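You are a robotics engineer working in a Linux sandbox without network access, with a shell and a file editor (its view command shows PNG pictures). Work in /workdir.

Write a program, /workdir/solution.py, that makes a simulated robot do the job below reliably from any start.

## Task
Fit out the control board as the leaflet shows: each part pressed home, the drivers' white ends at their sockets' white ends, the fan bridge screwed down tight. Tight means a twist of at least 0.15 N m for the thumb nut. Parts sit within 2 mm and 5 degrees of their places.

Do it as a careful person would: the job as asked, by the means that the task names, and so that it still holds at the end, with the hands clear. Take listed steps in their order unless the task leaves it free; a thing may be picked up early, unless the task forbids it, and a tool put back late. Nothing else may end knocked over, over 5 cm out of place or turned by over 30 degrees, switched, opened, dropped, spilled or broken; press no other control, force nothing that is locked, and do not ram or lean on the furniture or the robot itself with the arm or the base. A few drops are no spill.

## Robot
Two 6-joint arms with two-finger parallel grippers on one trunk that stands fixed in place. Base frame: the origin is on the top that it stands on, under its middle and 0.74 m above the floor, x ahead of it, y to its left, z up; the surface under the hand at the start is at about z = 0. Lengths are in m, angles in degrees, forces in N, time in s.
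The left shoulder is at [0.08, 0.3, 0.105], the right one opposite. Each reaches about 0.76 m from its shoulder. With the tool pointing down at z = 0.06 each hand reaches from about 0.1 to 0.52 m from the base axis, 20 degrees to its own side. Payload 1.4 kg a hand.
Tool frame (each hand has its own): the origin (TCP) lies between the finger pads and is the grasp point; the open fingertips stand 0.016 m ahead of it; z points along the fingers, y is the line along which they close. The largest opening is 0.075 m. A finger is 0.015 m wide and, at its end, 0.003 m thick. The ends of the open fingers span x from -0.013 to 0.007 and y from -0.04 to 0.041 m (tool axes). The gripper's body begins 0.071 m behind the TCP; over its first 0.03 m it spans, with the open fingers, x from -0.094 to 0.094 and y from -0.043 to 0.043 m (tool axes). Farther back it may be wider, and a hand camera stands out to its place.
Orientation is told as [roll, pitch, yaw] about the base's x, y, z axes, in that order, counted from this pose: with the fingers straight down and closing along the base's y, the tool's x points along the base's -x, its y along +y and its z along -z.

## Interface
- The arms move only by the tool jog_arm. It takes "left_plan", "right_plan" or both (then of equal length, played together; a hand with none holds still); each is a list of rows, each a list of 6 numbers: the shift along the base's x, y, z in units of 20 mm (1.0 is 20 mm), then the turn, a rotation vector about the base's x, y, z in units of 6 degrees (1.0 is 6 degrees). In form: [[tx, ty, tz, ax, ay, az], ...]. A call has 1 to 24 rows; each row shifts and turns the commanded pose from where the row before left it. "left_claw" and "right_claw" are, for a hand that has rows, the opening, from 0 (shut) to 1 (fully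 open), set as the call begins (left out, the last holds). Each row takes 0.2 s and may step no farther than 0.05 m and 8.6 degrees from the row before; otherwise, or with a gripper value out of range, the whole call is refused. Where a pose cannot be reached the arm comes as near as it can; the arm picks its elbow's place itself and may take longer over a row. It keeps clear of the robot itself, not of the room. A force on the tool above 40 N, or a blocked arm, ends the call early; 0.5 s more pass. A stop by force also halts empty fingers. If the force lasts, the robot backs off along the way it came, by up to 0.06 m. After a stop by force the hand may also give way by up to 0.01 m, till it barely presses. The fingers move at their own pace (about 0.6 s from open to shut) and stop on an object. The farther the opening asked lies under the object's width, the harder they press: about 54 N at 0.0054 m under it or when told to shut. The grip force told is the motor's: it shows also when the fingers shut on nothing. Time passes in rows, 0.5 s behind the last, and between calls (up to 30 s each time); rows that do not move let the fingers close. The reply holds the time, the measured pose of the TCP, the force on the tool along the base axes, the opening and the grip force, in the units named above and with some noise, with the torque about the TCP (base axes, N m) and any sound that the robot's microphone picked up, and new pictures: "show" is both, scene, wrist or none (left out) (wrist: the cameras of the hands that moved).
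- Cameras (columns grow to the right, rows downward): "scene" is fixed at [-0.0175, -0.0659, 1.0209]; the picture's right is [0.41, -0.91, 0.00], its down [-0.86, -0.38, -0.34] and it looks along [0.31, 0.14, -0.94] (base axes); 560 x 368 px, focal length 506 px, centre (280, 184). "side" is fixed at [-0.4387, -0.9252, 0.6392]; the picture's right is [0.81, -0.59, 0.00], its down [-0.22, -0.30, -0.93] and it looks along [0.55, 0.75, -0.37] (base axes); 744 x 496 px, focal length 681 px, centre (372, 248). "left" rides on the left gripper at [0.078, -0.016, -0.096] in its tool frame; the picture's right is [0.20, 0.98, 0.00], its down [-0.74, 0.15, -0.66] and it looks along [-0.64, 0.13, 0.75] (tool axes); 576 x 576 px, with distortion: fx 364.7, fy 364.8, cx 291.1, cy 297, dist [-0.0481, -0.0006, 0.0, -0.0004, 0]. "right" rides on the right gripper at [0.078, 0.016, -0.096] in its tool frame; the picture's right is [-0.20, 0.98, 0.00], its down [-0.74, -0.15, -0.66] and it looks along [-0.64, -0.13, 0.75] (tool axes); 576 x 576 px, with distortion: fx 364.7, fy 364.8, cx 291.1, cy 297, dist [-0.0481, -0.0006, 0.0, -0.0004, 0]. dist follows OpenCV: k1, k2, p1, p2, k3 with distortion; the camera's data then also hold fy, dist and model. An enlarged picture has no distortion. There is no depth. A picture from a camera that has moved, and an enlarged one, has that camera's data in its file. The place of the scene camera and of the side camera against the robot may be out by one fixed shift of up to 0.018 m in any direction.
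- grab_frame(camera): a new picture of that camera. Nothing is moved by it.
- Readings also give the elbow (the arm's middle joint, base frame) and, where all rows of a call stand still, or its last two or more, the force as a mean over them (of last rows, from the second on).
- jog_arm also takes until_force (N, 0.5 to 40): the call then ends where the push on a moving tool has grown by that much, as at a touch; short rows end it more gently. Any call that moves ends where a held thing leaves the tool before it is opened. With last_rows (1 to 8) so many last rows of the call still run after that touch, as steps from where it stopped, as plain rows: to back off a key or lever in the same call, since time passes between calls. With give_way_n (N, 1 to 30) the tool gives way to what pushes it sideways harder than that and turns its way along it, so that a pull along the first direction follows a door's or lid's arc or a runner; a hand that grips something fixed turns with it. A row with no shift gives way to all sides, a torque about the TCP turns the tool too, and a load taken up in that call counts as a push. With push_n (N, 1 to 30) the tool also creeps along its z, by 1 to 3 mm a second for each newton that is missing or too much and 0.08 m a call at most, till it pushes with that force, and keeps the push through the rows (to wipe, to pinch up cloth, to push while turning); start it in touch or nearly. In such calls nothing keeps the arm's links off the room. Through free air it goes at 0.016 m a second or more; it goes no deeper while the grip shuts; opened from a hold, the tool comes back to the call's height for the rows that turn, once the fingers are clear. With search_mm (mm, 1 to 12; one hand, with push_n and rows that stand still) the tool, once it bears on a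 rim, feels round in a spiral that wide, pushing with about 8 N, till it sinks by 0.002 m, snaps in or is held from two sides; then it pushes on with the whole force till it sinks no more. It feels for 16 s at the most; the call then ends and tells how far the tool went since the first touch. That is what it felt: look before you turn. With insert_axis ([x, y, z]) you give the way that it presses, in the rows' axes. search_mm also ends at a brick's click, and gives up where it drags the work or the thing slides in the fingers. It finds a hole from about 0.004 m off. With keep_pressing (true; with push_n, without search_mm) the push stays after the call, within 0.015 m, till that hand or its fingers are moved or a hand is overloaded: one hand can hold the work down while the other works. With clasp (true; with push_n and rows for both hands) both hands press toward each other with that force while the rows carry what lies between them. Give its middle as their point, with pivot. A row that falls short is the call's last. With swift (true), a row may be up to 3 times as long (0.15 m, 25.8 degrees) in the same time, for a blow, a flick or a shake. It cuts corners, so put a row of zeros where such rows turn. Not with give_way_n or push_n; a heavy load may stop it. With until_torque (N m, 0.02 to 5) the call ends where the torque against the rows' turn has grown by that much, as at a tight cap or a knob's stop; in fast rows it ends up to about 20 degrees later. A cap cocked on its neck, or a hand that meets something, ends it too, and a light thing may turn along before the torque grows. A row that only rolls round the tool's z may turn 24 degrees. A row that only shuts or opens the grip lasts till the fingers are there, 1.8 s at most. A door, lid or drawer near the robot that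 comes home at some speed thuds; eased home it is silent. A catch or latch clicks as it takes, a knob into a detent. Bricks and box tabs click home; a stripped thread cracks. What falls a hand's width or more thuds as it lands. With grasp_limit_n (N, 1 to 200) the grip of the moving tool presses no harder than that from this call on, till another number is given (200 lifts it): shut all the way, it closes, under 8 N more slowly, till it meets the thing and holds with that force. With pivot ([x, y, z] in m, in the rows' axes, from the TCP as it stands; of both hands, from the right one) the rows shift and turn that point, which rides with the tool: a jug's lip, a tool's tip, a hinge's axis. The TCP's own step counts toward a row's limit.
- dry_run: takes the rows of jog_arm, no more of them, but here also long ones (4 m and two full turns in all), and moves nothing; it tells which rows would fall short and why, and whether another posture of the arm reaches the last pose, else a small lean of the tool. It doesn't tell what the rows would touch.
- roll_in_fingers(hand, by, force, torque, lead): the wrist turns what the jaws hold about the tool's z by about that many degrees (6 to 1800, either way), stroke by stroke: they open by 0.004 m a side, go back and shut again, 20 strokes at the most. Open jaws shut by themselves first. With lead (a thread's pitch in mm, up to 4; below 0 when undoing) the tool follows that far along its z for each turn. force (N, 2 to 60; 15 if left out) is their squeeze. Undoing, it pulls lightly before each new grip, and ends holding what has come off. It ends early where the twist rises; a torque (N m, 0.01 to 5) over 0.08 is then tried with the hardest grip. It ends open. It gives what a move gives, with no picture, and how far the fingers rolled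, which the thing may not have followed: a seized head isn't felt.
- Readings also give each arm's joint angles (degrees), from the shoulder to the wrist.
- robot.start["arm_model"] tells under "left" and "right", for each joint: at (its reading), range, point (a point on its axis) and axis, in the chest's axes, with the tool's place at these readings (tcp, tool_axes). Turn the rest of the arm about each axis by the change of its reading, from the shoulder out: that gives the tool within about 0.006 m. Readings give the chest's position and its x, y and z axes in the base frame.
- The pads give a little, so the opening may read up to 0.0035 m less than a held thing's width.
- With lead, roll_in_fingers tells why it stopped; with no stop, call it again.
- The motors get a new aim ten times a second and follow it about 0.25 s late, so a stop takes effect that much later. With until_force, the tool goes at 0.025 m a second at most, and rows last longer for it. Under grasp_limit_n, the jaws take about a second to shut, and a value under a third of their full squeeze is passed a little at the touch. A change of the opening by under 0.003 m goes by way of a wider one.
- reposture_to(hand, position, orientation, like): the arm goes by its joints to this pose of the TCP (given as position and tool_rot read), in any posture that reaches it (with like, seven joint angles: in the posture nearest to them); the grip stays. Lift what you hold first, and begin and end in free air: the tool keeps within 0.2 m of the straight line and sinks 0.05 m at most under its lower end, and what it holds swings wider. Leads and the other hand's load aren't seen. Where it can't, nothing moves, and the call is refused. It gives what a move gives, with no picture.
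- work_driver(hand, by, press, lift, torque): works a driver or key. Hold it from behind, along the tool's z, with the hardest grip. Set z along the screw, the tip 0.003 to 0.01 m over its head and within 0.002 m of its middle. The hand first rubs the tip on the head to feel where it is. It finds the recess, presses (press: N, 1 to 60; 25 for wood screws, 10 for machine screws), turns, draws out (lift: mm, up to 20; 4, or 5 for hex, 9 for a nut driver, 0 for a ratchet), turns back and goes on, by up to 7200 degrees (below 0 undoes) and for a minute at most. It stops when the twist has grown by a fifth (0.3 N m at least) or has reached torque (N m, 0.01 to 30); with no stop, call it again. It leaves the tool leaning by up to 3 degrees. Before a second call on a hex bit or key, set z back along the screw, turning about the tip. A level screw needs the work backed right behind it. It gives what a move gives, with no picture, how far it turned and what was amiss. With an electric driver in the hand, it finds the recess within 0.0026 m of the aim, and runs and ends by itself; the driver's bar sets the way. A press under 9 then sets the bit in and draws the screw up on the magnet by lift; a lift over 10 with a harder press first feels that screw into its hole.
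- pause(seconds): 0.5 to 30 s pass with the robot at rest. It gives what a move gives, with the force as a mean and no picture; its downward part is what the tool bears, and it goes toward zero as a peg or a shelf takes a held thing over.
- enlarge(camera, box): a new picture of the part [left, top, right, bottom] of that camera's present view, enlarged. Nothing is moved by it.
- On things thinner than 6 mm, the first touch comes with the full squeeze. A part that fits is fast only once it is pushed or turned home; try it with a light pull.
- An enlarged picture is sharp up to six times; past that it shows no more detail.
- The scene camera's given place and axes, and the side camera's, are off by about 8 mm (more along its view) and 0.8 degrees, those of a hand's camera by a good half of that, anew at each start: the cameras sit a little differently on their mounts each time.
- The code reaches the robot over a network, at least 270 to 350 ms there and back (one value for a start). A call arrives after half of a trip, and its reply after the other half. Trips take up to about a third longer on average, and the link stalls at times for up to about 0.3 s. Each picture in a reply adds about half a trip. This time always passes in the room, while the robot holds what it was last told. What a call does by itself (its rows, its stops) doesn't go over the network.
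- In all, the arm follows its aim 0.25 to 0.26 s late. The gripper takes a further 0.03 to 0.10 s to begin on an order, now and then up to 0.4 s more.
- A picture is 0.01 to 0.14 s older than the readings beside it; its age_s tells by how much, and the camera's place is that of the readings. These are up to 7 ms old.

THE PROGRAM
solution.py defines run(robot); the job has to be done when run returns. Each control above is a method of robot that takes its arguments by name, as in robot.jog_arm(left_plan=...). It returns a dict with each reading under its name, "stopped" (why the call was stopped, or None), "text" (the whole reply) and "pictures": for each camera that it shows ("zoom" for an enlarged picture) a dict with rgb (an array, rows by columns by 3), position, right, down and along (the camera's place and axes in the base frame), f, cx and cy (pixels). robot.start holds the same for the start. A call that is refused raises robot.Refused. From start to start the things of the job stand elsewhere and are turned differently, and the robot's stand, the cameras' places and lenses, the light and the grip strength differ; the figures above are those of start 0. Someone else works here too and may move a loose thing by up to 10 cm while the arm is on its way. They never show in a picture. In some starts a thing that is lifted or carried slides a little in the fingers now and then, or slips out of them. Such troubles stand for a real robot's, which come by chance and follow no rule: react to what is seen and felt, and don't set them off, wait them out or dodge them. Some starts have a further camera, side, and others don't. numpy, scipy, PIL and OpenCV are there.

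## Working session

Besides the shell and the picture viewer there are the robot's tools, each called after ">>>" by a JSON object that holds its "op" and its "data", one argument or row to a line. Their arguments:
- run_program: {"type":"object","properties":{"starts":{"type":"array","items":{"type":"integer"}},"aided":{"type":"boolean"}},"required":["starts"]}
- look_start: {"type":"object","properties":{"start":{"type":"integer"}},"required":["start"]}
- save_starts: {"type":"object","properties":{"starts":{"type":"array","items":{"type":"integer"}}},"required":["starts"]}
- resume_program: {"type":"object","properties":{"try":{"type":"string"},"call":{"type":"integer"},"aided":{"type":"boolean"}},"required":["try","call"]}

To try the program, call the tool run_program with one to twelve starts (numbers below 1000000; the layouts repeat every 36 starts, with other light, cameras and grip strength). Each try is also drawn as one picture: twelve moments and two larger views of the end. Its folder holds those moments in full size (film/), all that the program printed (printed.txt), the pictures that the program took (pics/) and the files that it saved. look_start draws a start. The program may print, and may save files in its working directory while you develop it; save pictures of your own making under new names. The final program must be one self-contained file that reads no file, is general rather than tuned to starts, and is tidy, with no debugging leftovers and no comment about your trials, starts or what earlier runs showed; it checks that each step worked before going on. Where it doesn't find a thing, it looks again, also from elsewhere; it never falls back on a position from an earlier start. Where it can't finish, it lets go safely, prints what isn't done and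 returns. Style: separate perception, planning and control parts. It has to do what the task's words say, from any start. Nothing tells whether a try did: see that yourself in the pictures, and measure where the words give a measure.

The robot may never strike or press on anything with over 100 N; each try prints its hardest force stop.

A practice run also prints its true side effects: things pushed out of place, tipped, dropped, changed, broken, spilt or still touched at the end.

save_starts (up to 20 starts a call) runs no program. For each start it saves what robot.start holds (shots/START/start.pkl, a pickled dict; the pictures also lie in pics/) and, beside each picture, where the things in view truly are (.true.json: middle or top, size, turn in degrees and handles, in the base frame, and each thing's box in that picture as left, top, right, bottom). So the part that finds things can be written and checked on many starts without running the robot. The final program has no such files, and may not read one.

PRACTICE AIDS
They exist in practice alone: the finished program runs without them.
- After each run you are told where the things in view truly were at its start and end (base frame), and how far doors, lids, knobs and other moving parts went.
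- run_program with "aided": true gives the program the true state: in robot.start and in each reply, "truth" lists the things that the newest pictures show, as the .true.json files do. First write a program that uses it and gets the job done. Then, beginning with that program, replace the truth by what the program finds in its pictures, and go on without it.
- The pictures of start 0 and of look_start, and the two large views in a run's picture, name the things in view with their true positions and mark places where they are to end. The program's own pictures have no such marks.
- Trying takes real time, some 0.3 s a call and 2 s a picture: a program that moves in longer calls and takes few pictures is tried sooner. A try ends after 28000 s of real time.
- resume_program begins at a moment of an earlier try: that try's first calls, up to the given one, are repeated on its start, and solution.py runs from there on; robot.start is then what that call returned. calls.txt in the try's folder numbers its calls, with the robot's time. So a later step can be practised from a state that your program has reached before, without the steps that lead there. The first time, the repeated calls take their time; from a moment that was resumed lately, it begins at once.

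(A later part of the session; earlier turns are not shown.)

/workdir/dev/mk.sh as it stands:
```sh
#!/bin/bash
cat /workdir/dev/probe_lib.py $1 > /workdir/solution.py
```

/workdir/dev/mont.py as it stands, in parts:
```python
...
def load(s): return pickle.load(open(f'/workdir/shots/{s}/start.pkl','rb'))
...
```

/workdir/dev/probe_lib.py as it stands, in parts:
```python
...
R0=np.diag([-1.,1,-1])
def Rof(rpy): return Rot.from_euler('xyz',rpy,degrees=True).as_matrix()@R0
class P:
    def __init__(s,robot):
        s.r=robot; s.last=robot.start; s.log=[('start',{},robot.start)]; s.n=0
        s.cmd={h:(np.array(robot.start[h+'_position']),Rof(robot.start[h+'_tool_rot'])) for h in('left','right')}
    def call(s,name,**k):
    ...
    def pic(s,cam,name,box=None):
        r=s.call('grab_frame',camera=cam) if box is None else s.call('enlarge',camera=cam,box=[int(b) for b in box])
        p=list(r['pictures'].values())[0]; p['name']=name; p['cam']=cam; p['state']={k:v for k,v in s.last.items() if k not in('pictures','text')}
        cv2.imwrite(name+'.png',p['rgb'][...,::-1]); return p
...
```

View /workdir/tmp/a.png

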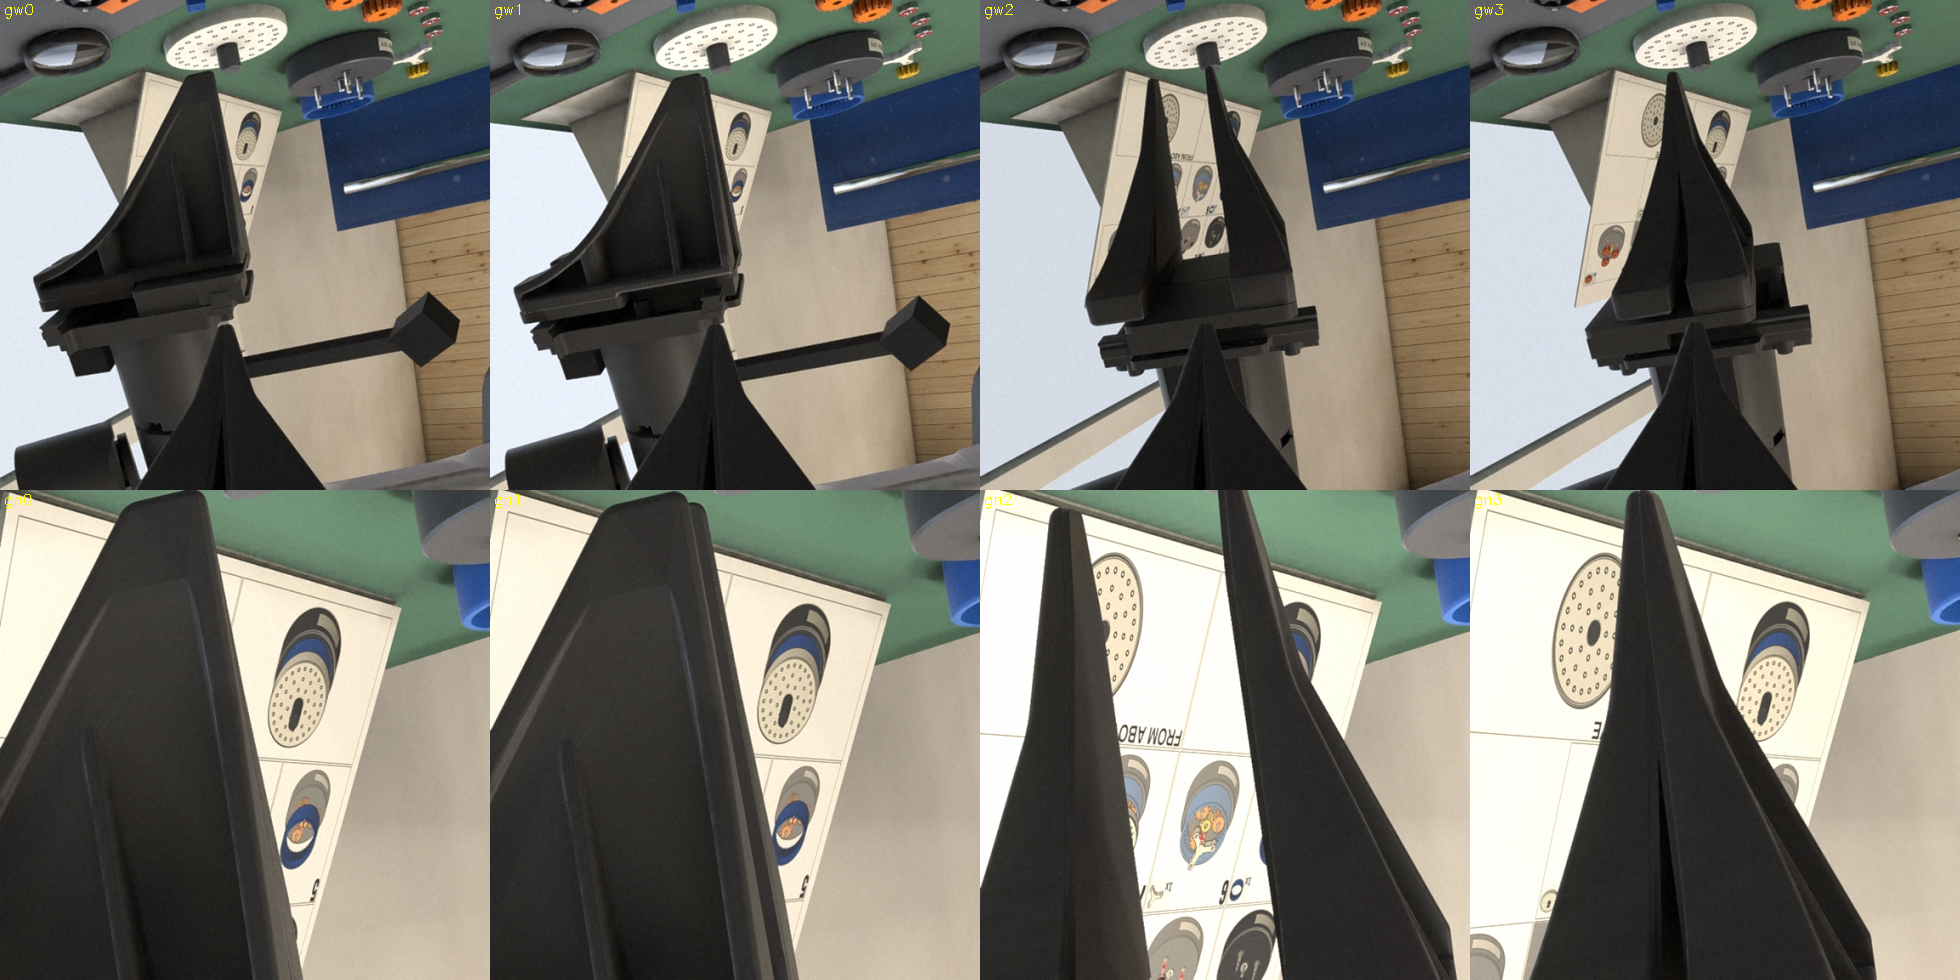

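```bash
cd /workdir; cat > dev/util.py <<'E'
import pickle,numpy as np,cv2,sys
sys.path.insert(0,'/workdir/dev')
from probe_lib import Rof,Rot,R0
np.set_printoptions(precision=3,suppress=True,linewidth=170)
def pics(run):
    out={}
    for n,k,r in pickle.load(open(f'/workdir/runs/{run}/log.pkl','rb')):
        for p in r.get('pictures',{}).values():
            if 'name' in p: out[p['name']]=p
    return out
def proj(p,X):
    v=X-p['position']; z=v@p['along']
    return np.stack([p['cx']+p['f']*(v@p['right'])/z,p['cy']+p['f']*(v@p['down'])/z],-1)
def rect(p,O,ex,ey,xr,yr,ppm,step=10,gamma=1):
    xs=np.arange(xr[0],xr[1],1/ppm); ys=np.arange(yr[1],yr[0],-1/ppm)
    X=O+(xs[None,:,None]*ex+ys[:,None,None]*ey)/1000
    uv=proj(p,X).astype(np.float32)
    im=cv2.remap(p['rgb'],uv[...,0],uv[...,1],cv2.INTER_LINEAR)[...,::-1]
    im=(255*(im/255.)**gamma).astype(np.uint8).copy()
    grid(im,xr,yr,ppm,step); return im
def grid(im,xr,yr,ppm,step):
    o=im.copy()
    for x in np.arange(np.ceil(xr[0]/step)*step,xr[1],step):
        u=int(round((x-xr[0])*ppm)); cv2.line(o,(u,0),(u,im.shape[0]),(0,255,255),1); cv2.putText(im,'%g'%x,(u+2,10),0,.35,(0,0,255))
    for y in np.arange(np.ceil(yr[0]/step)*step,yr[1],step):
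        v=int(round((yr[1]-y)*ppm)); cv2.line(o,(0,v),(im.shape[1],v),(0,255,255),1); cv2.putText(im,'%g'%y,(2,v-2),0,.35,(0,0,255))
    im[:]=cv2.addWeighted(im,.7,o,.3,0)
E
python3 - <<'E'
import sys; sys.path.insert(0,'dev')
from util import *
P=pics('008_start1'); ims=[]
for n,ax in(('gw0',0),('gw3',1)):
    p=P[n]; t=np.array(p['state']['left_position']); R=Rof(p['state']['left_tool_rot'])
    ims.append(rect(p,t,R[:,ax],R[:,2],(-100,100) if ax==0 else (-70,70),(-140,40),4.5,gamma=.6))
cv2.imwrite('tmp/a.png',np.hstack(ims))
P=pics('005_start0')
import json
p=json.load(open('runs/003_start0/pics/006_zoom.json')); p={k:np.array(v) for k,v in p.items()}; p['rgb']=cv2.imread('runs/003_start0/z5.png')[...,::-1].copy()
cv2.imwrite('tmp/b.png',rect(p,np.array([0.35,-0.018,0.014]),np.array([0,-1.,0]),np.array([1.,0,0]),(-110,110),(-70,70),7))
E
```

```text
(no output)
```

View /workdir/tmp/a.png

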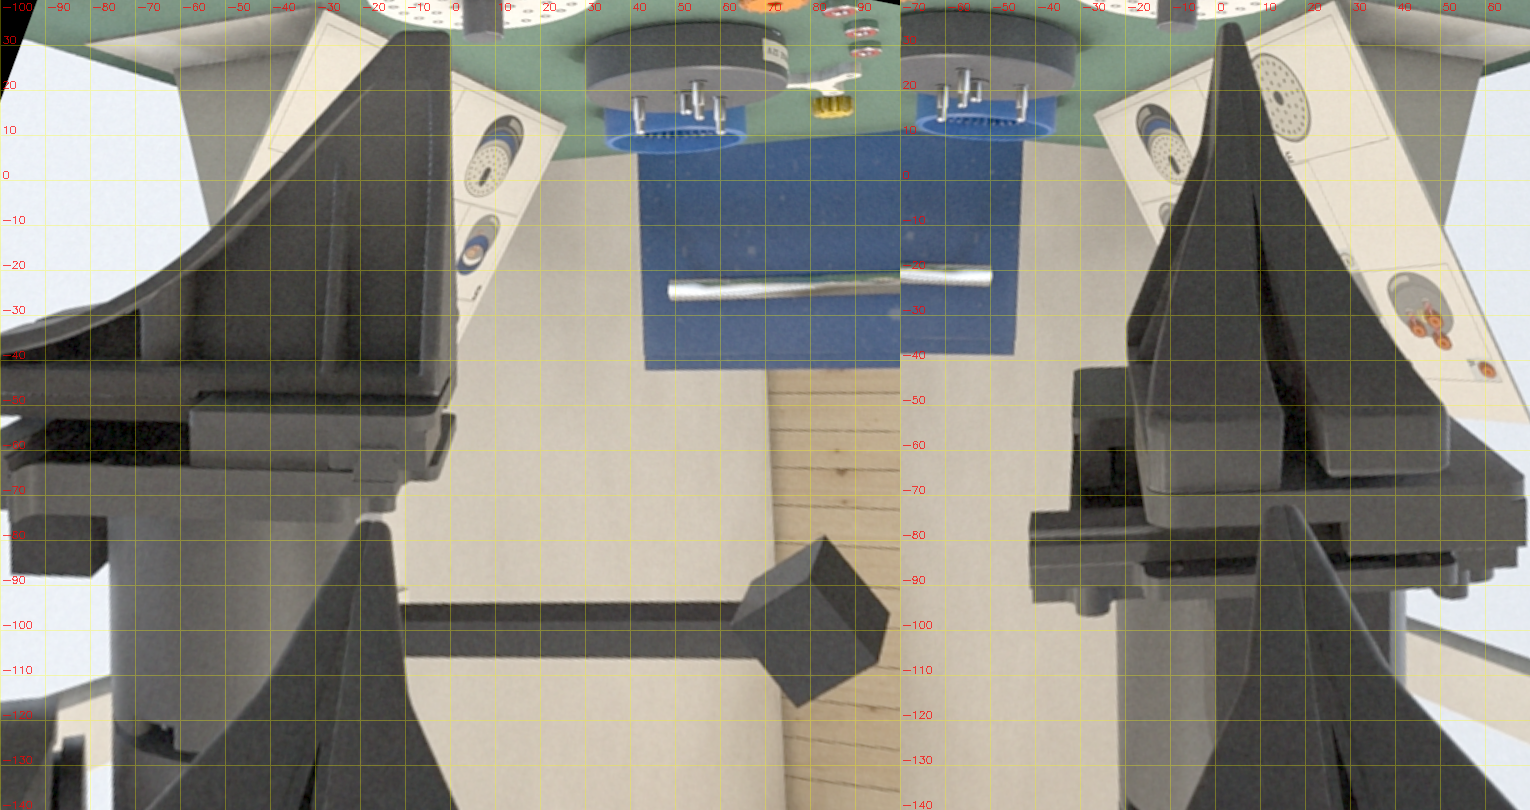

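View /workdir/tmp/b.png

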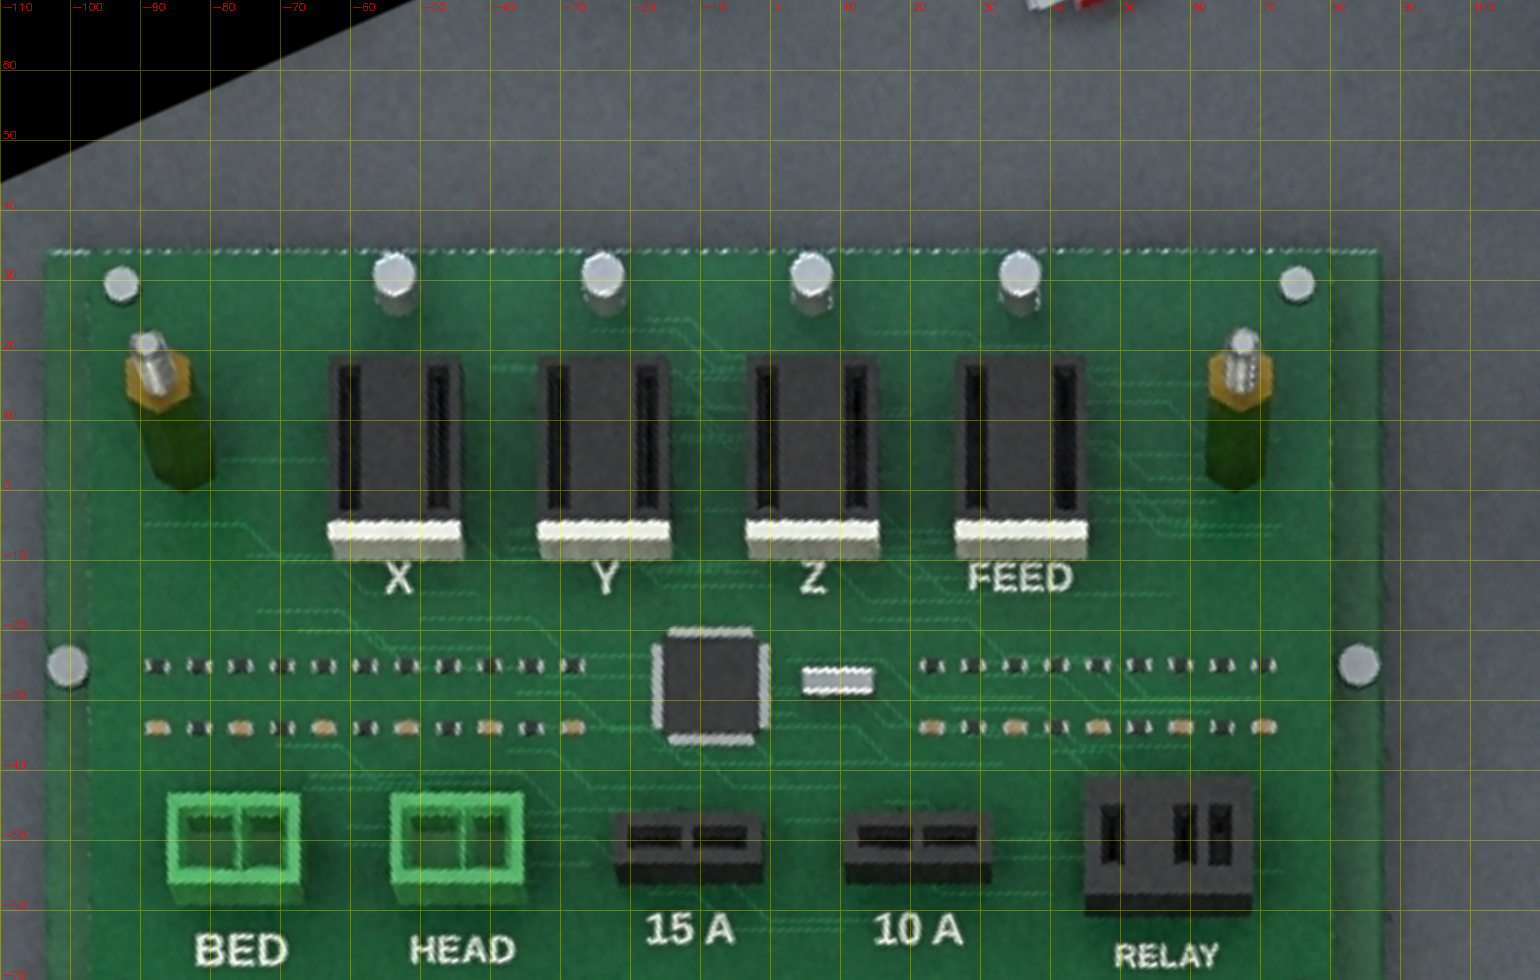

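```bash
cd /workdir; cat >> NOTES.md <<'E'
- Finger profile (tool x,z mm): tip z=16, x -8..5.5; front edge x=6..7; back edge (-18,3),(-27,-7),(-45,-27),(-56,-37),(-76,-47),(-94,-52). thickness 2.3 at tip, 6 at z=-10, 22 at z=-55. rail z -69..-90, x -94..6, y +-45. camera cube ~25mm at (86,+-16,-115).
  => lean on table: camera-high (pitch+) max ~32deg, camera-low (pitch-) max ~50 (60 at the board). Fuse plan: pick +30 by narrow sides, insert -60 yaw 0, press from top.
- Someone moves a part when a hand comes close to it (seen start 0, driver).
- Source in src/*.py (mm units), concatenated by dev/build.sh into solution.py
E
mkdir -p src; cat > src/00_head.py <<'E'
"""Fits out the control board: drivers, fuses, relay, plugs, fan bridge and thumb nuts.

Sections: geometry, models of the things, perception, planning, control, the job.
Lengths are in mm and angles in degrees; a pose is a 4 x 4 matrix.
"""
import itertools
import os
from dataclasses import dataclass, field

os.environ.setdefault("OPENBLAS_NUM_THREADS", "1")

import cv2
import numpy as np
from numpy.lib.stride_tricks import sliding_window_view
from scipy.spatial.transform import Rotation

cv2.setNumThreads(1)
E
cat > src/10_geometry.py <<'E'


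# ======================================================================================
# Geometry
# ======================================================================================

EX, EY, EZ = np.eye(3)


def unit(v):
    return v / (np.linalg.norm(v, axis=-1, keepdims=True) + 1e-12)


def rot(vector):
    """Rotation matrix of a rotation vector in degrees."""
    return cv2.Rodrigues(np.radians(np.asarray(vector, float)))[0]


def rotvec(matrix):
    return Rotation.from_matrix(matrix[:3, :3]).as_rotvec(degrees=True)


def angle_between(a, b):
    return float(np.degrees(np.arccos(np.clip(unit(a) @ unit(b), -1, 1))))


def rot_between(a, b):
    """The smallest rotation that takes direction a to direction b."""
    axis = np.cross(a, b)
    if np.linalg.norm(axis) < 1e-9:
        axis = np.cross(a, EY if abs(a[1]) < 0.9 else EX)
    return rot(unit(axis) * angle_between(a, b))


def pose(position=(0, 0, 0), rotation=None):
    out = np.eye(4)
    out[:3, 3] = position
    if rotation is not None:
        out[:3, :3] = rotation
    return out


def inv(T):
    return pose(-T[:3, :3].T @ T[:3, 3], T[:3, :3].T)


def apply(T, points):
    return np.asarray(points, float) @ T[:3, :3].T + T[:3, 3]


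def shifted(T, offset):
    return pose(T[:3, 3] + offset, T[:3, :3])


def nudged(T, step):
    """T shifted by step[:3] and turned about its own origin by step[3:]."""
    return pose(T[:3, 3] + step[:3], rot(step[3:]) @ T[:3, :3])


def difference(A, B):
    """The step with which nudged(B, step) is A."""
    return np.r_[A[:3, 3] - B[:3, 3], rotvec(A[:3, :3] @ B[:3, :3].T)]


def pose_gap(A, B):
    """Distance and angle between two poses."""
    step = difference(A, B)
    return float(np.linalg.norm(step[:3])), float(np.linalg.norm(step[3:]))


class Solid:
    """A convex prism: a polygon drawn out along one axis from lo to hi.

    Its edges are rounded by `radius`; a `decal` is a flat marking, of which only the outline
    shows; `fine` marks detail that is left out of coarse searches.
    """

    def __init__(self, polygon, axis, lo, hi, material, radius=0.0, decal=False, fine=False):
        polygon = np.asarray(polygon, float)
        count = len(polygon)
        across = [k for k in range(3) if k != axis]
        self.corners = np.zeros((2 * count, 3))
        self.corners[:, across] = np.tile(polygon, (2, 1))
        self.corners[:, axis] = np.repeat([lo, hi], count)
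        sides = np.roll(polygon, -1, axis=0) - polygon
        outward = unit(sides[:, ::-1] * [1, -1])
        outward *= np.sign(np.sum(outward * (polygon - polygon.mean(0)), axis=1))[:, None]
        self.normals = np.zeros((count + 2, 3))
        self.normals[:count, across] = outward
        self.normals[count:, axis] = np.sign(lo - hi), np.sign(hi - lo)
        self.offsets = (self.normals @ self.corners.T).max(axis=1)
        # An edge is: two corners, two faces, and whether the surface is smooth across it.
        self.edges = [(count + i, count + (i + 1) % count, i, count + 1, 0) for i in range(count)]
        if not decal:
            self.edges += [(i, (i + 1) % count, i, count, 0) for i in range(count)]
            self.edges += [(i, count + i, (i - 1) % count, i, int(count > 8)) for i in range(count)]
        self.material, self.radius, self.decal, self.fine = material, radius, decal, fine


def rectangle(u, v, width, height):
    return [(u + a * width / 2, v + b * height / 2) for a, b in ((-1, -1), (1, -1), (1, 1), (-1, 1))]


def circle(u, v, diameter, sides=16, phase=0.0):
    angles = np.radians(phase) + np.arange(sides) * 2 * np.pi / sides
    return np.c_[u + diameter / 2 * np.cos(angles), v + diameter / 2 * np.sin(angles)]


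def block(x, y, width, depth, bottom, top, material, **options):
    return Solid(rectangle(x, y, width, depth), 2, bottom, top, material, **options)


def marking(polygon, axis, level, outward, material, **options):
    return Solid(polygon, axis, level, level + 0.03 * outward, material, decal=True, **options)


class Shape:
    """A rigid thing made of solids, ready for casting rays and for tracing its edges."""

    def __init__(self, solids):
        self.solids = solids
        most = max(len(s.normals) for s in solids)
        self.faces_each = most
        self.normals = np.zeros((len(solids), most, 3))
        self.offsets = np.ones((len(solids), most))
        ends, faces, flags = [], [], []
        for i, s in enumerate(solids):
            self.normals[i, :len(s.normals)] = s.normals
            self.offsets[i, :len(s.normals)] = s.offsets
            edges = np.array(s.edges)
            ends.append(s.corners[edges[:, :2]])
            faces.append(edges[:, 2:4] + i * most)
            flags.append(np.c_[edges[:, 4], np.tile([s.radius, s.decal, s.fine], (len(edges), 1))])
        self.ends, self.edge_faces, flags = (np.concatenate(v) for v in (ends, faces, flags))
        self.smooth, self.decal, self.fine = (flags[:, k] > 0 for k in (0, 2, 3))
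        self.radius = flags[:, 1]
        self.face_normals = self.normals.reshape(-1, 3)
        self.face_offsets = self.offsets.ravel()
        self.face_materials = np.repeat([MATERIAL_INDEX[s.material] for s in solids], most)
        self.lo = np.array([s.corners.min(0) for s in solids])
        self.hi = np.array([s.corners.max(0) for s in solids])
        pick = np.array(list(itertools.product((False, True), repeat=3)))
        self.boxes = np.where(pick, self.hi[:, None], self.lo[:, None])
        self.corners = np.concatenate([s.corners for s in solids if not s.decal])
        self.centre = (self.lo.min(0) + self.hi.max(0)) / 2
        self.reach = np.linalg.norm(self.corners - self.centre, axis=1).max()

    def cast(self, in_camera, slopes):
        """First face (-1: none) and its depth on each ray (x/z, y/z) of the camera."""
        face, depth = np.full(len(slopes), -1), np.full(len(slopes), np.inf)
        boxes = apply(in_camera, self.boxes)
        flat = boxes[..., :2] / np.maximum(boxes[..., 2:], 1.0)
        lo, hi = flat.min(1), flat.max(1)
        x, y = slopes[:, :1], slopes[:, 1:]
        ray, solid = np.nonzero((x > lo[:, 0]) & (x < hi[:, 0]) & (y > lo[:, 1]) & (y < hi[:, 1]))
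        if not len(ray):
            return face, depth
        eye = inv(in_camera)[:3, 3]
        directions = np.c_[slopes, np.ones(len(slopes))] @ in_camera[:3, :3]
        rate = np.einsum("pfk,pk->pf", self.normals[solid], directions[ray]) + 1e-12
        reach = (self.offsets - self.normals @ eye)[solid] / rate
        entries = np.where(rate < 0, reach, -np.inf)
        first, near = entries.argmax(1), entries.max(1)
        hits = np.flatnonzero((near > 0) & (near < np.where(rate > 0, reach, np.inf).min(1)))
        hits = hits[np.argsort(-near[hits])]
        face[ray[hits]] = solid[hits] * self.faces_each + first[hits]
        depth[ray[hits]] = near[hits]
        return face, depth

    def edge_points(self, edge, share, eye):
        """Points on edges as seen from the eye; rounded edges lie a little inside."""
        start, end = self.ends[edge, 0], self.ends[edge, 1]
        points = start + (end - start) * share[:, None]
        normals = self.face_normals[self.edge_faces[edge]]
        both = normals.sum(1)
        grazing = unit(np.cross(end - start, points - eye))
        grazing *= np.sign(np.sum(grazing * both, axis=1))[:, None]
        crease = (np.einsum("pfk,pk->pf", normals, eye - points) > 0).all(1)
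        return points + self.radius[edge, None] * (np.where(crease[:, None], unit(both), grazing) - both)
E
cat > src/30_fit.py <<'E'


# ======================================================================================
# Perception: pictures and fitting shapes to them
# ======================================================================================

class View:
    """An undistorted picture and the pose of the camera that took it."""

    def __init__(self, picture, camera=None, balance=(1.0, 1.0, 1.0)):
        self.rgb = picture["rgb"].astype(np.float32) * np.float32(balance)
        self.f, self.centre = float(picture["f"]), np.array([picture["cx"], picture["cy"]], float) - 0.5
        self.camera = camera_pose(picture) if camera is None else camera
        self.size = np.array(self.rgb.shape[1::-1])
        self._blurred = {}

    def blurred(self, sigma):
        if sigma not in self._blurred:
            self._blurred[sigma] = cv2.GaussianBlur(self.rgb, (0, 0), sigma)
        return self._blurred[sigma]

    def pixels(self, points):
        local = apply(inv(self.camera), points)
        return self.centre + self.f * local[..., :2] / np.maximum(local[..., 2:], 1.0)

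    def depth(self, point):
        return float(apply(inv(self.camera), point)[2])

    def slopes(self, pixels):
        return (pixels - self.centre) / self.f

    def rays(self, pixels):
        slopes = self.slopes(np.asarray(pixels, float))
        return np.concatenate([slopes, np.ones_like(slopes[..., :1])], -1) @ self.camera[:3, :3].T

    def on_level(self, pixels, height):
        rays = self.rays(pixels)
        return self.camera[:3, 3] + rays * (height - self.camera[2, 3]) / np.minimum(rays[..., 2:], -1e-3)

    def contains(self, pixels, margin=0.0):
        return np.all((pixels >= margin) & (pixels <= self.size - 1 - margin), axis=-1)

    def hidden(self, pixels, depths, blockers):
        """Which pixels show one of the blockers (shape, pose) in front of these depths."""
        out = np.zeros(len(pixels), bool)
        for shape, where in blockers:
            out |= shape.cast(inv(self.camera) @ where, self.slopes(pixels))[1] < depths
        return out


def camera_pose(picture):
    axes = np.column_stack([picture[k] for k in ("right", "down", "along")])
    return pose(np.array(picture["position"]) * 1000, Rotation.from_matrix(axes).as_matrix())


def sample(image, pixels):
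    pixels = pixels.astype(np.float32)
    return cv2.remap(image, pixels[..., 0], pixels[..., 1], cv2.INTER_LINEAR, borderMode=cv2.BORDER_REPLICATE)


class Outline:
    """Points on the edges of a shape that a view shows, and the materials on either side."""

    def __init__(self, view, shape, where, spacing, blockers=(), coarse=False):
        in_camera = inv(view.camera) @ where
        eye = inv(in_camera)[:3, 3]
        facing = (shape.face_normals @ eye > shape.face_offsets)[shape.edge_faces]
        shown = np.where(shape.smooth, facing[:, 0] != facing[:, 1], facing.any(1))
        shown = np.where(shape.decal, facing[:, 1], shown) & ~(shape.fine & coarse)
        ends = view.pixels(apply(where, shape.ends))
        shown &= (ends.max(1) > 0).all(1) & (ends.min(1) < view.size).all(1)
        along = ends[:, 1] - ends[:, 0]
        wanted = np.minimum(np.linalg.norm(along, axis=1), 2000) * shown / spacing
        counts = np.diff(np.floor(np.r_[0, np.cumsum(wanted)] + 0.5)).astype(int)
        edge = np.repeat(np.arange(len(counts)), counts)
        share = (np.arange(len(edge)) - np.repeat(np.cumsum(counts) - counts, counts) + 0.5) / counts[edge]
        points = shape.edge_points(edge, share, eye)
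        pixels = view.pixels(apply(where, points))
        inside = view.contains(pixels, 3)
        edge, share, points, pixels = edge[inside], share[inside], points[inside], pixels[inside]
        depths = apply(in_camera, points)[:, 2]
        normals = unit(along[edge][:, ::-1] * [1, -1])
        aside = normals * (0.5 + 0.5 * shape.radius[edge] * view.f / depths)[:, None]
        face, depth = shape.cast(in_camera, view.slopes(np.concatenate([pixels - aside, pixels + aside])))
        face, depth = face.reshape(2, -1), depth.reshape(2, -1)
        own = (face // shape.faces_each == shape.edge_faces[edge, 0] // shape.faces_each) & (face >= 0)
        keep = own.any(0) & (own | (depth > depths - 0.6)).all(0)
        materials = np.where(face >= 0, shape.face_materials[face], 0)
        parallel = np.sum(shape.face_normals[face[0]] * shape.face_normals[face[1]], axis=1) > 0.9
        keep &= ~((materials[0] == materials[1]) & parallel)
        keep[keep] = ~view.hidden(pixels[keep], depths[keep] - 0.5, blockers)
        self.edge, self.share, self.points = edge[keep], share[keep], points[keep]
        self.pixels, self.normals, self.materials = pixels[keep], normals[keep], materials[:, keep]

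    def __len__(self):
        return len(self.edge)

    def responses(self, view, span, step):
        """How much the picture looks like each edge at offsets across it, and its plain slope."""
        offsets = np.arange(-span - 3, span + 4) * step
        spots = self.pixels[:, None] + self.normals[:, None] * offsets[:, None]
        along = (self.normals[:, ::-1] * [1, -1])[:, None] * 1.5 * step
        image = view.blurred(0.7 * step)
        colour = (sample(image, spots - along) + sample(image, spots) + sample(image, spots + along)) / 3
        slope = (colour[:, 4:-2] - colour[:, 2:-4])
        mean = (colour[:, :-6] + colour[:, 6:] + colour[:, 3:-3]) / 3
        level = np.linalg.norm(mean, axis=2) + 60
        hue = unit(mean + 4)
        shade = np.sum(slope * hue, axis=2)
        tint = slope - shade[..., None] * hue
        before, after = self.materials
        order = np.sign(SHADE_RANK[after] - SHADE_RANK[before]) * (np.abs(SHADE_RANK[after] - SHADE_RANK[before]) > 1)
        change = HUES[after] - HUES[before]
        change = unit(change) * (np.linalg.norm(change, axis=1, keepdims=True) > 0.12)
        shade = np.where(order[:, None] == 0, np.abs(shade), np.maximum(shade * order[:, None], -0.25 * shade * order[:, None]))
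        tinted = np.einsum("pok,pk->po", tint, change)
        tinted = np.where(change.any(1)[:, None], tinted, 0.5 * np.linalg.norm(tint, axis=2))
        return np.maximum(shade + 2.0 * tinted, 0) / level, np.linalg.norm(slope, axis=2)

    def candidates(self, view, span, step, count=3):
        """Offsets in pixels of the likeliest edges near each point, and their strengths (0 to 1)."""
        response, slope = self.responses(view, span + 1, step)
        peaks = (slope[:, 1:-1] >= slope[:, :-2]) & (slope[:, 1:-1] > slope[:, 2:])
        strength = response[:, 1:-1] * peaks
        best = np.argsort(-strength, axis=1)[:, :count]
        left, middle, right = (np.take_along_axis(slope, best + k, 1) for k in range(3))
        offsets = best - span + np.clip(0.5 * (right - left) / np.maximum(2 * middle - left - right, 1e-6), -0.5, 0.5)
        strength = np.take_along_axis(strength, best, 1) ** 2
        return offsets * step, strength / (strength + 0.07 ** 2)

    def jacobian(self, view, where):
        """Pixels across each edge per mm of shift and per degree of turn of the shape."""
        lever = self.points @ where[:3, :3].T
        local = apply(inv(view.camera), lever + where[:3, 3])
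        sideways = np.sum(self.normals * local[:, :2], axis=1) / local[:, 2]
        gradient = (np.c_[self.normals, -sideways] * view.f / local[:, 2:]) @ view.camera[:3, :3].T
        return np.c_[gradient, np.radians(np.cross(lever, gradient))]


@dataclass
class Fit:
    """A fitted pose, its information matrix, and how well the picture bears it out."""
    pose: np.ndarray
    information: np.ndarray
    support: float = 0.0
    evidence: float = 0.0
    points: int = 0

    def spread(self):
        return np.sqrt(np.diag(np.linalg.inv(self.information)))


def belief(shift, turn):
    """Information matrix of a pose that is known to within so many mm and degrees."""
    return np.diag(np.r_[np.broadcast_to(shift, 3), np.broadcast_to(turn, 3)] ** -2.0)


def fit_shape(view, shape, start, prior, reach=1.5, blockers=(), expected=None, quick=False):
    """Moves a shape from its start pose till its edges lie on the picture's, up to `reach` mm away."""
    expected = start if expected is None else expected
    scale = view.f / max(view.depth(apply(start, shape.centre)), 60.0)
    ranges = [max(reach * scale, 3.0)]
    while ranges[-1] > 4.0:
        ranges.append(ranges[-1] / (2.5 if quick else 2.0))
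    where, information = start, prior
    for search in ranges + ([] if quick else [2.5]):
        step = max(1, int(round(search / 7)))
        outline = Outline(view, shape, where, 7.0 if quick or step > 1 else 4.0, blockers, coarse=search > 1.2 * scale)
        if len(outline) < 12:
            return Fit(where, prior)
        offsets, strengths = outline.candidates(view, int(np.ceil(search / step)), step)
        J = outline.jacobian(view, where)
        bias, move = difference(expected, where), np.zeros(6)
        for width in np.maximum(search * np.array([0.6, 0.45, 0.35, 0.25, 0.2]), 0.6):
            misses = offsets - (J @ move)[:, None]
            weights = strengths * np.exp(-0.5 * (misses / width) ** 2)
            total = weights.sum(1)
            target = (weights * offsets).sum(1) / (total + 1e-9)
            weight = total / (total + 0.25) / (4 * width) ** 2
            information = J.T @ (J * weight[:, None]) + prior
            move = np.linalg.solve(information, J.T @ (weight * target) + prior @ bias)
        where = nudged(where, move)
    misses = offsets - (J @ move)[:, None]
    found = (strengths * np.exp(-0.5 * (misses / 1.2) ** 2)).max(1)
    contrast = outline.materials[0] != outline.materials[1]
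    length = (7.0 if quick else 4.0) / scale
    evidence = length * np.sum(found - np.where(contrast, 0.45, 0.2))
    return Fit(where, information, float(found[contrast].mean()) if contrast.any() else 0.0, evidence, len(outline))


def likeness(rgb, material):
    """How much each colour looks like the material, whatever its shading (0 to 1)."""
    colour = np.float32(MATERIALS[material][0])
    tint, wanted = rgb - rgb.mean(-1, keepdims=True), colour - colour.mean()
    strength = np.linalg.norm(tint, axis=-1)
    off_hue = np.degrees(np.arccos(np.clip(tint @ unit(wanted) / (strength + 1e-3), -1, 1)))
    saturation = strength / (np.linalg.norm(rgb, axis=-1) + 25) / (np.linalg.norm(wanted) / np.linalg.norm(colour))
    return np.clip((24 - off_hue) / 10, 0, 1) * np.clip((saturation - 0.35) / 0.2, 0, 1)


def covered(view, shape, where, spacing):
    """Pixels on a grid that the shape covers, their materials and their depths."""
    corners = view.pixels(apply(where, shape.corners))
    lo, hi = np.maximum(corners.min(0), 0), np.minimum(corners.max(0), view.size - 1)
    grid = np.stack(np.meshgrid(*(np.arange(np.ceil(a / spacing), b / spacing) for a, b in zip(lo, hi))), -1)
    grid = grid.reshape(-1, 2) * spacing
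    face, depth = shape.cast(inv(view.camera) @ where, view.slopes(grid))
    return grid[face >= 0], shape.face_materials[face[face >= 0]], depth[face >= 0]


def colour_evidence(view, kind, where, blockers=()):
    """Area in mm2 of the picture whose colour speaks for the part being there, less that against."""
    if kind.colour is None:
        return 0.0
    scale = view.f / view.depth(apply(where, kind.shape.centre))
    pixels, materials, depths = covered(view, kind.shape, where, 0.6 * scale)
    seen = ~view.hidden(pixels, depths, blockers)
    if not seen.any():
        return 0.0
    alike = likeness(sample(view.blurred(0.7), pixels[None, seen])[0], kind.colour)
    body = materials[seen] == MATERIAL_INDEX[kind.colour]
    return 0.36 * float(np.sum(np.where(body, 1.3 * alike - 0.3, 0.3 - 0.8 * alike)))


def search_part(view, kind, centre, rotations, radius, blockers=(), keep=8):
    """Slides the part, in each rotation, over the picture round a point; the best poses first."""
    depth = view.depth(centre)
    zoom = min(2.0 * depth / view.f, 1.0)
    slide, half = int(radius * zoom * view.f / depth), int((radius + kind.shape.reach * 1.2 + 3) * zoom * view.f / depth)
    corner = view.pixels(centre) - half / zoom
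    grid = np.stack(np.meshgrid(*2 * [np.arange(2 * half + 1)]), -1) / zoom + corner
    image = sample(view.blurred(round(max(0.45 / zoom, 0.5), 1)), grid)
    usable = view.contains(grid)
    usable &= ~view.hidden(grid.reshape(-1, 2), depth + 10, blockers).reshape(usable.shape)
    level = np.linalg.norm(cv2.blur(image, (5, 5)), axis=2) + 60
    dx, dy = (cv2.Sobel(image, cv2.CV_32F, a, 1 - a) / 4 for a in (1, 0))
    angles = np.radians(np.arange(8) * 22.5)
    slopes = np.array([np.linalg.norm(dx * np.cos(a) + dy * np.sin(a), axis=2) / level for a in angles], np.float32)
    slopes = np.maximum(slopes - 0.7 * np.roll(slopes, 4, axis=0), 0) ** 2
    maps = [cv2.GaussianBlur(cv2.dilate(s / (s + 0.1 ** 2), np.ones((2, 2))), (0, 0), 0.8) - 0.3 for s in slopes]
    alike = likeness(image, kind.colour) if kind.colour else np.full(usable.shape, 0.25)
    maps = np.array(maps + [1.3 * alike - 0.3, 0.3 - 0.8 * alike], np.float32) * usable
    windows = sliding_window_view(maps, (2 * slide + 1, 2 * slide + 1), axis=(1, 2))
    found, pitch = [], 1.5 * view.f / depth
    for rotation in rotations:
        where = pose(centre - rotation @ kind.shape.centre, rotation)
        outline = Outline(view, kind.shape, where, pitch, coarse=True)
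        inner, materials, _ = covered(view, kind.shape, where, pitch)
        direction = np.round(np.degrees(np.arctan2(outline.normals[:, 1], outline.normals[:, 0])) / 22.5).astype(int) % 8
        layer = np.r_[direction, np.where(materials == MATERIAL_INDEX.get(kind.colour), 8, 9)]
        weights = np.r_[np.where(outline.materials[0] == outline.materials[1], 0.8, 1.5), np.full(len(inner), 2.25 * COLOUR_WEIGHT)]
        spots = np.round((np.concatenate([outline.pixels, inner]) - corner) * zoom).astype(int) - slide
        spots = np.clip(spots, 0, windows.shape[1] - 1)
        score = np.tensordot(np.float32(weights), windows[layer, spots[:, 1], spots[:, 0]], 1)
        row, column = np.unravel_index(score.argmax(), score.shape)
        shift = view.camera[:3, :2] @ (np.array([column, row]) - slide) / zoom * depth / view.f
        found.append((float(score.max()), shifted(where, shift)))
    found.sort(key=lambda item: -item[0])
    best = []
    for _, where in found:
        if len(best) < keep and all(pose_gap(where, other)[1] > 25 for other in best):
            best.append(where)
    return best


COLOUR_WEIGHT = 0.3
E
cat > dev/models0.py <<'E'
MATERIALS = {  # colour, rank of brightness
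    "ground": ((100, 103, 110), 2), "black": ((45, 45, 47), 1), "slot": ((12, 12, 12), -1), "white": ((225, 225, 218), 4),
    "metal": ((185, 187, 190), 3), "brass": ((170, 130, 45), 2), "blue": ((30, 75, 175), 2), "gold": ((200, 135, 30), 2),
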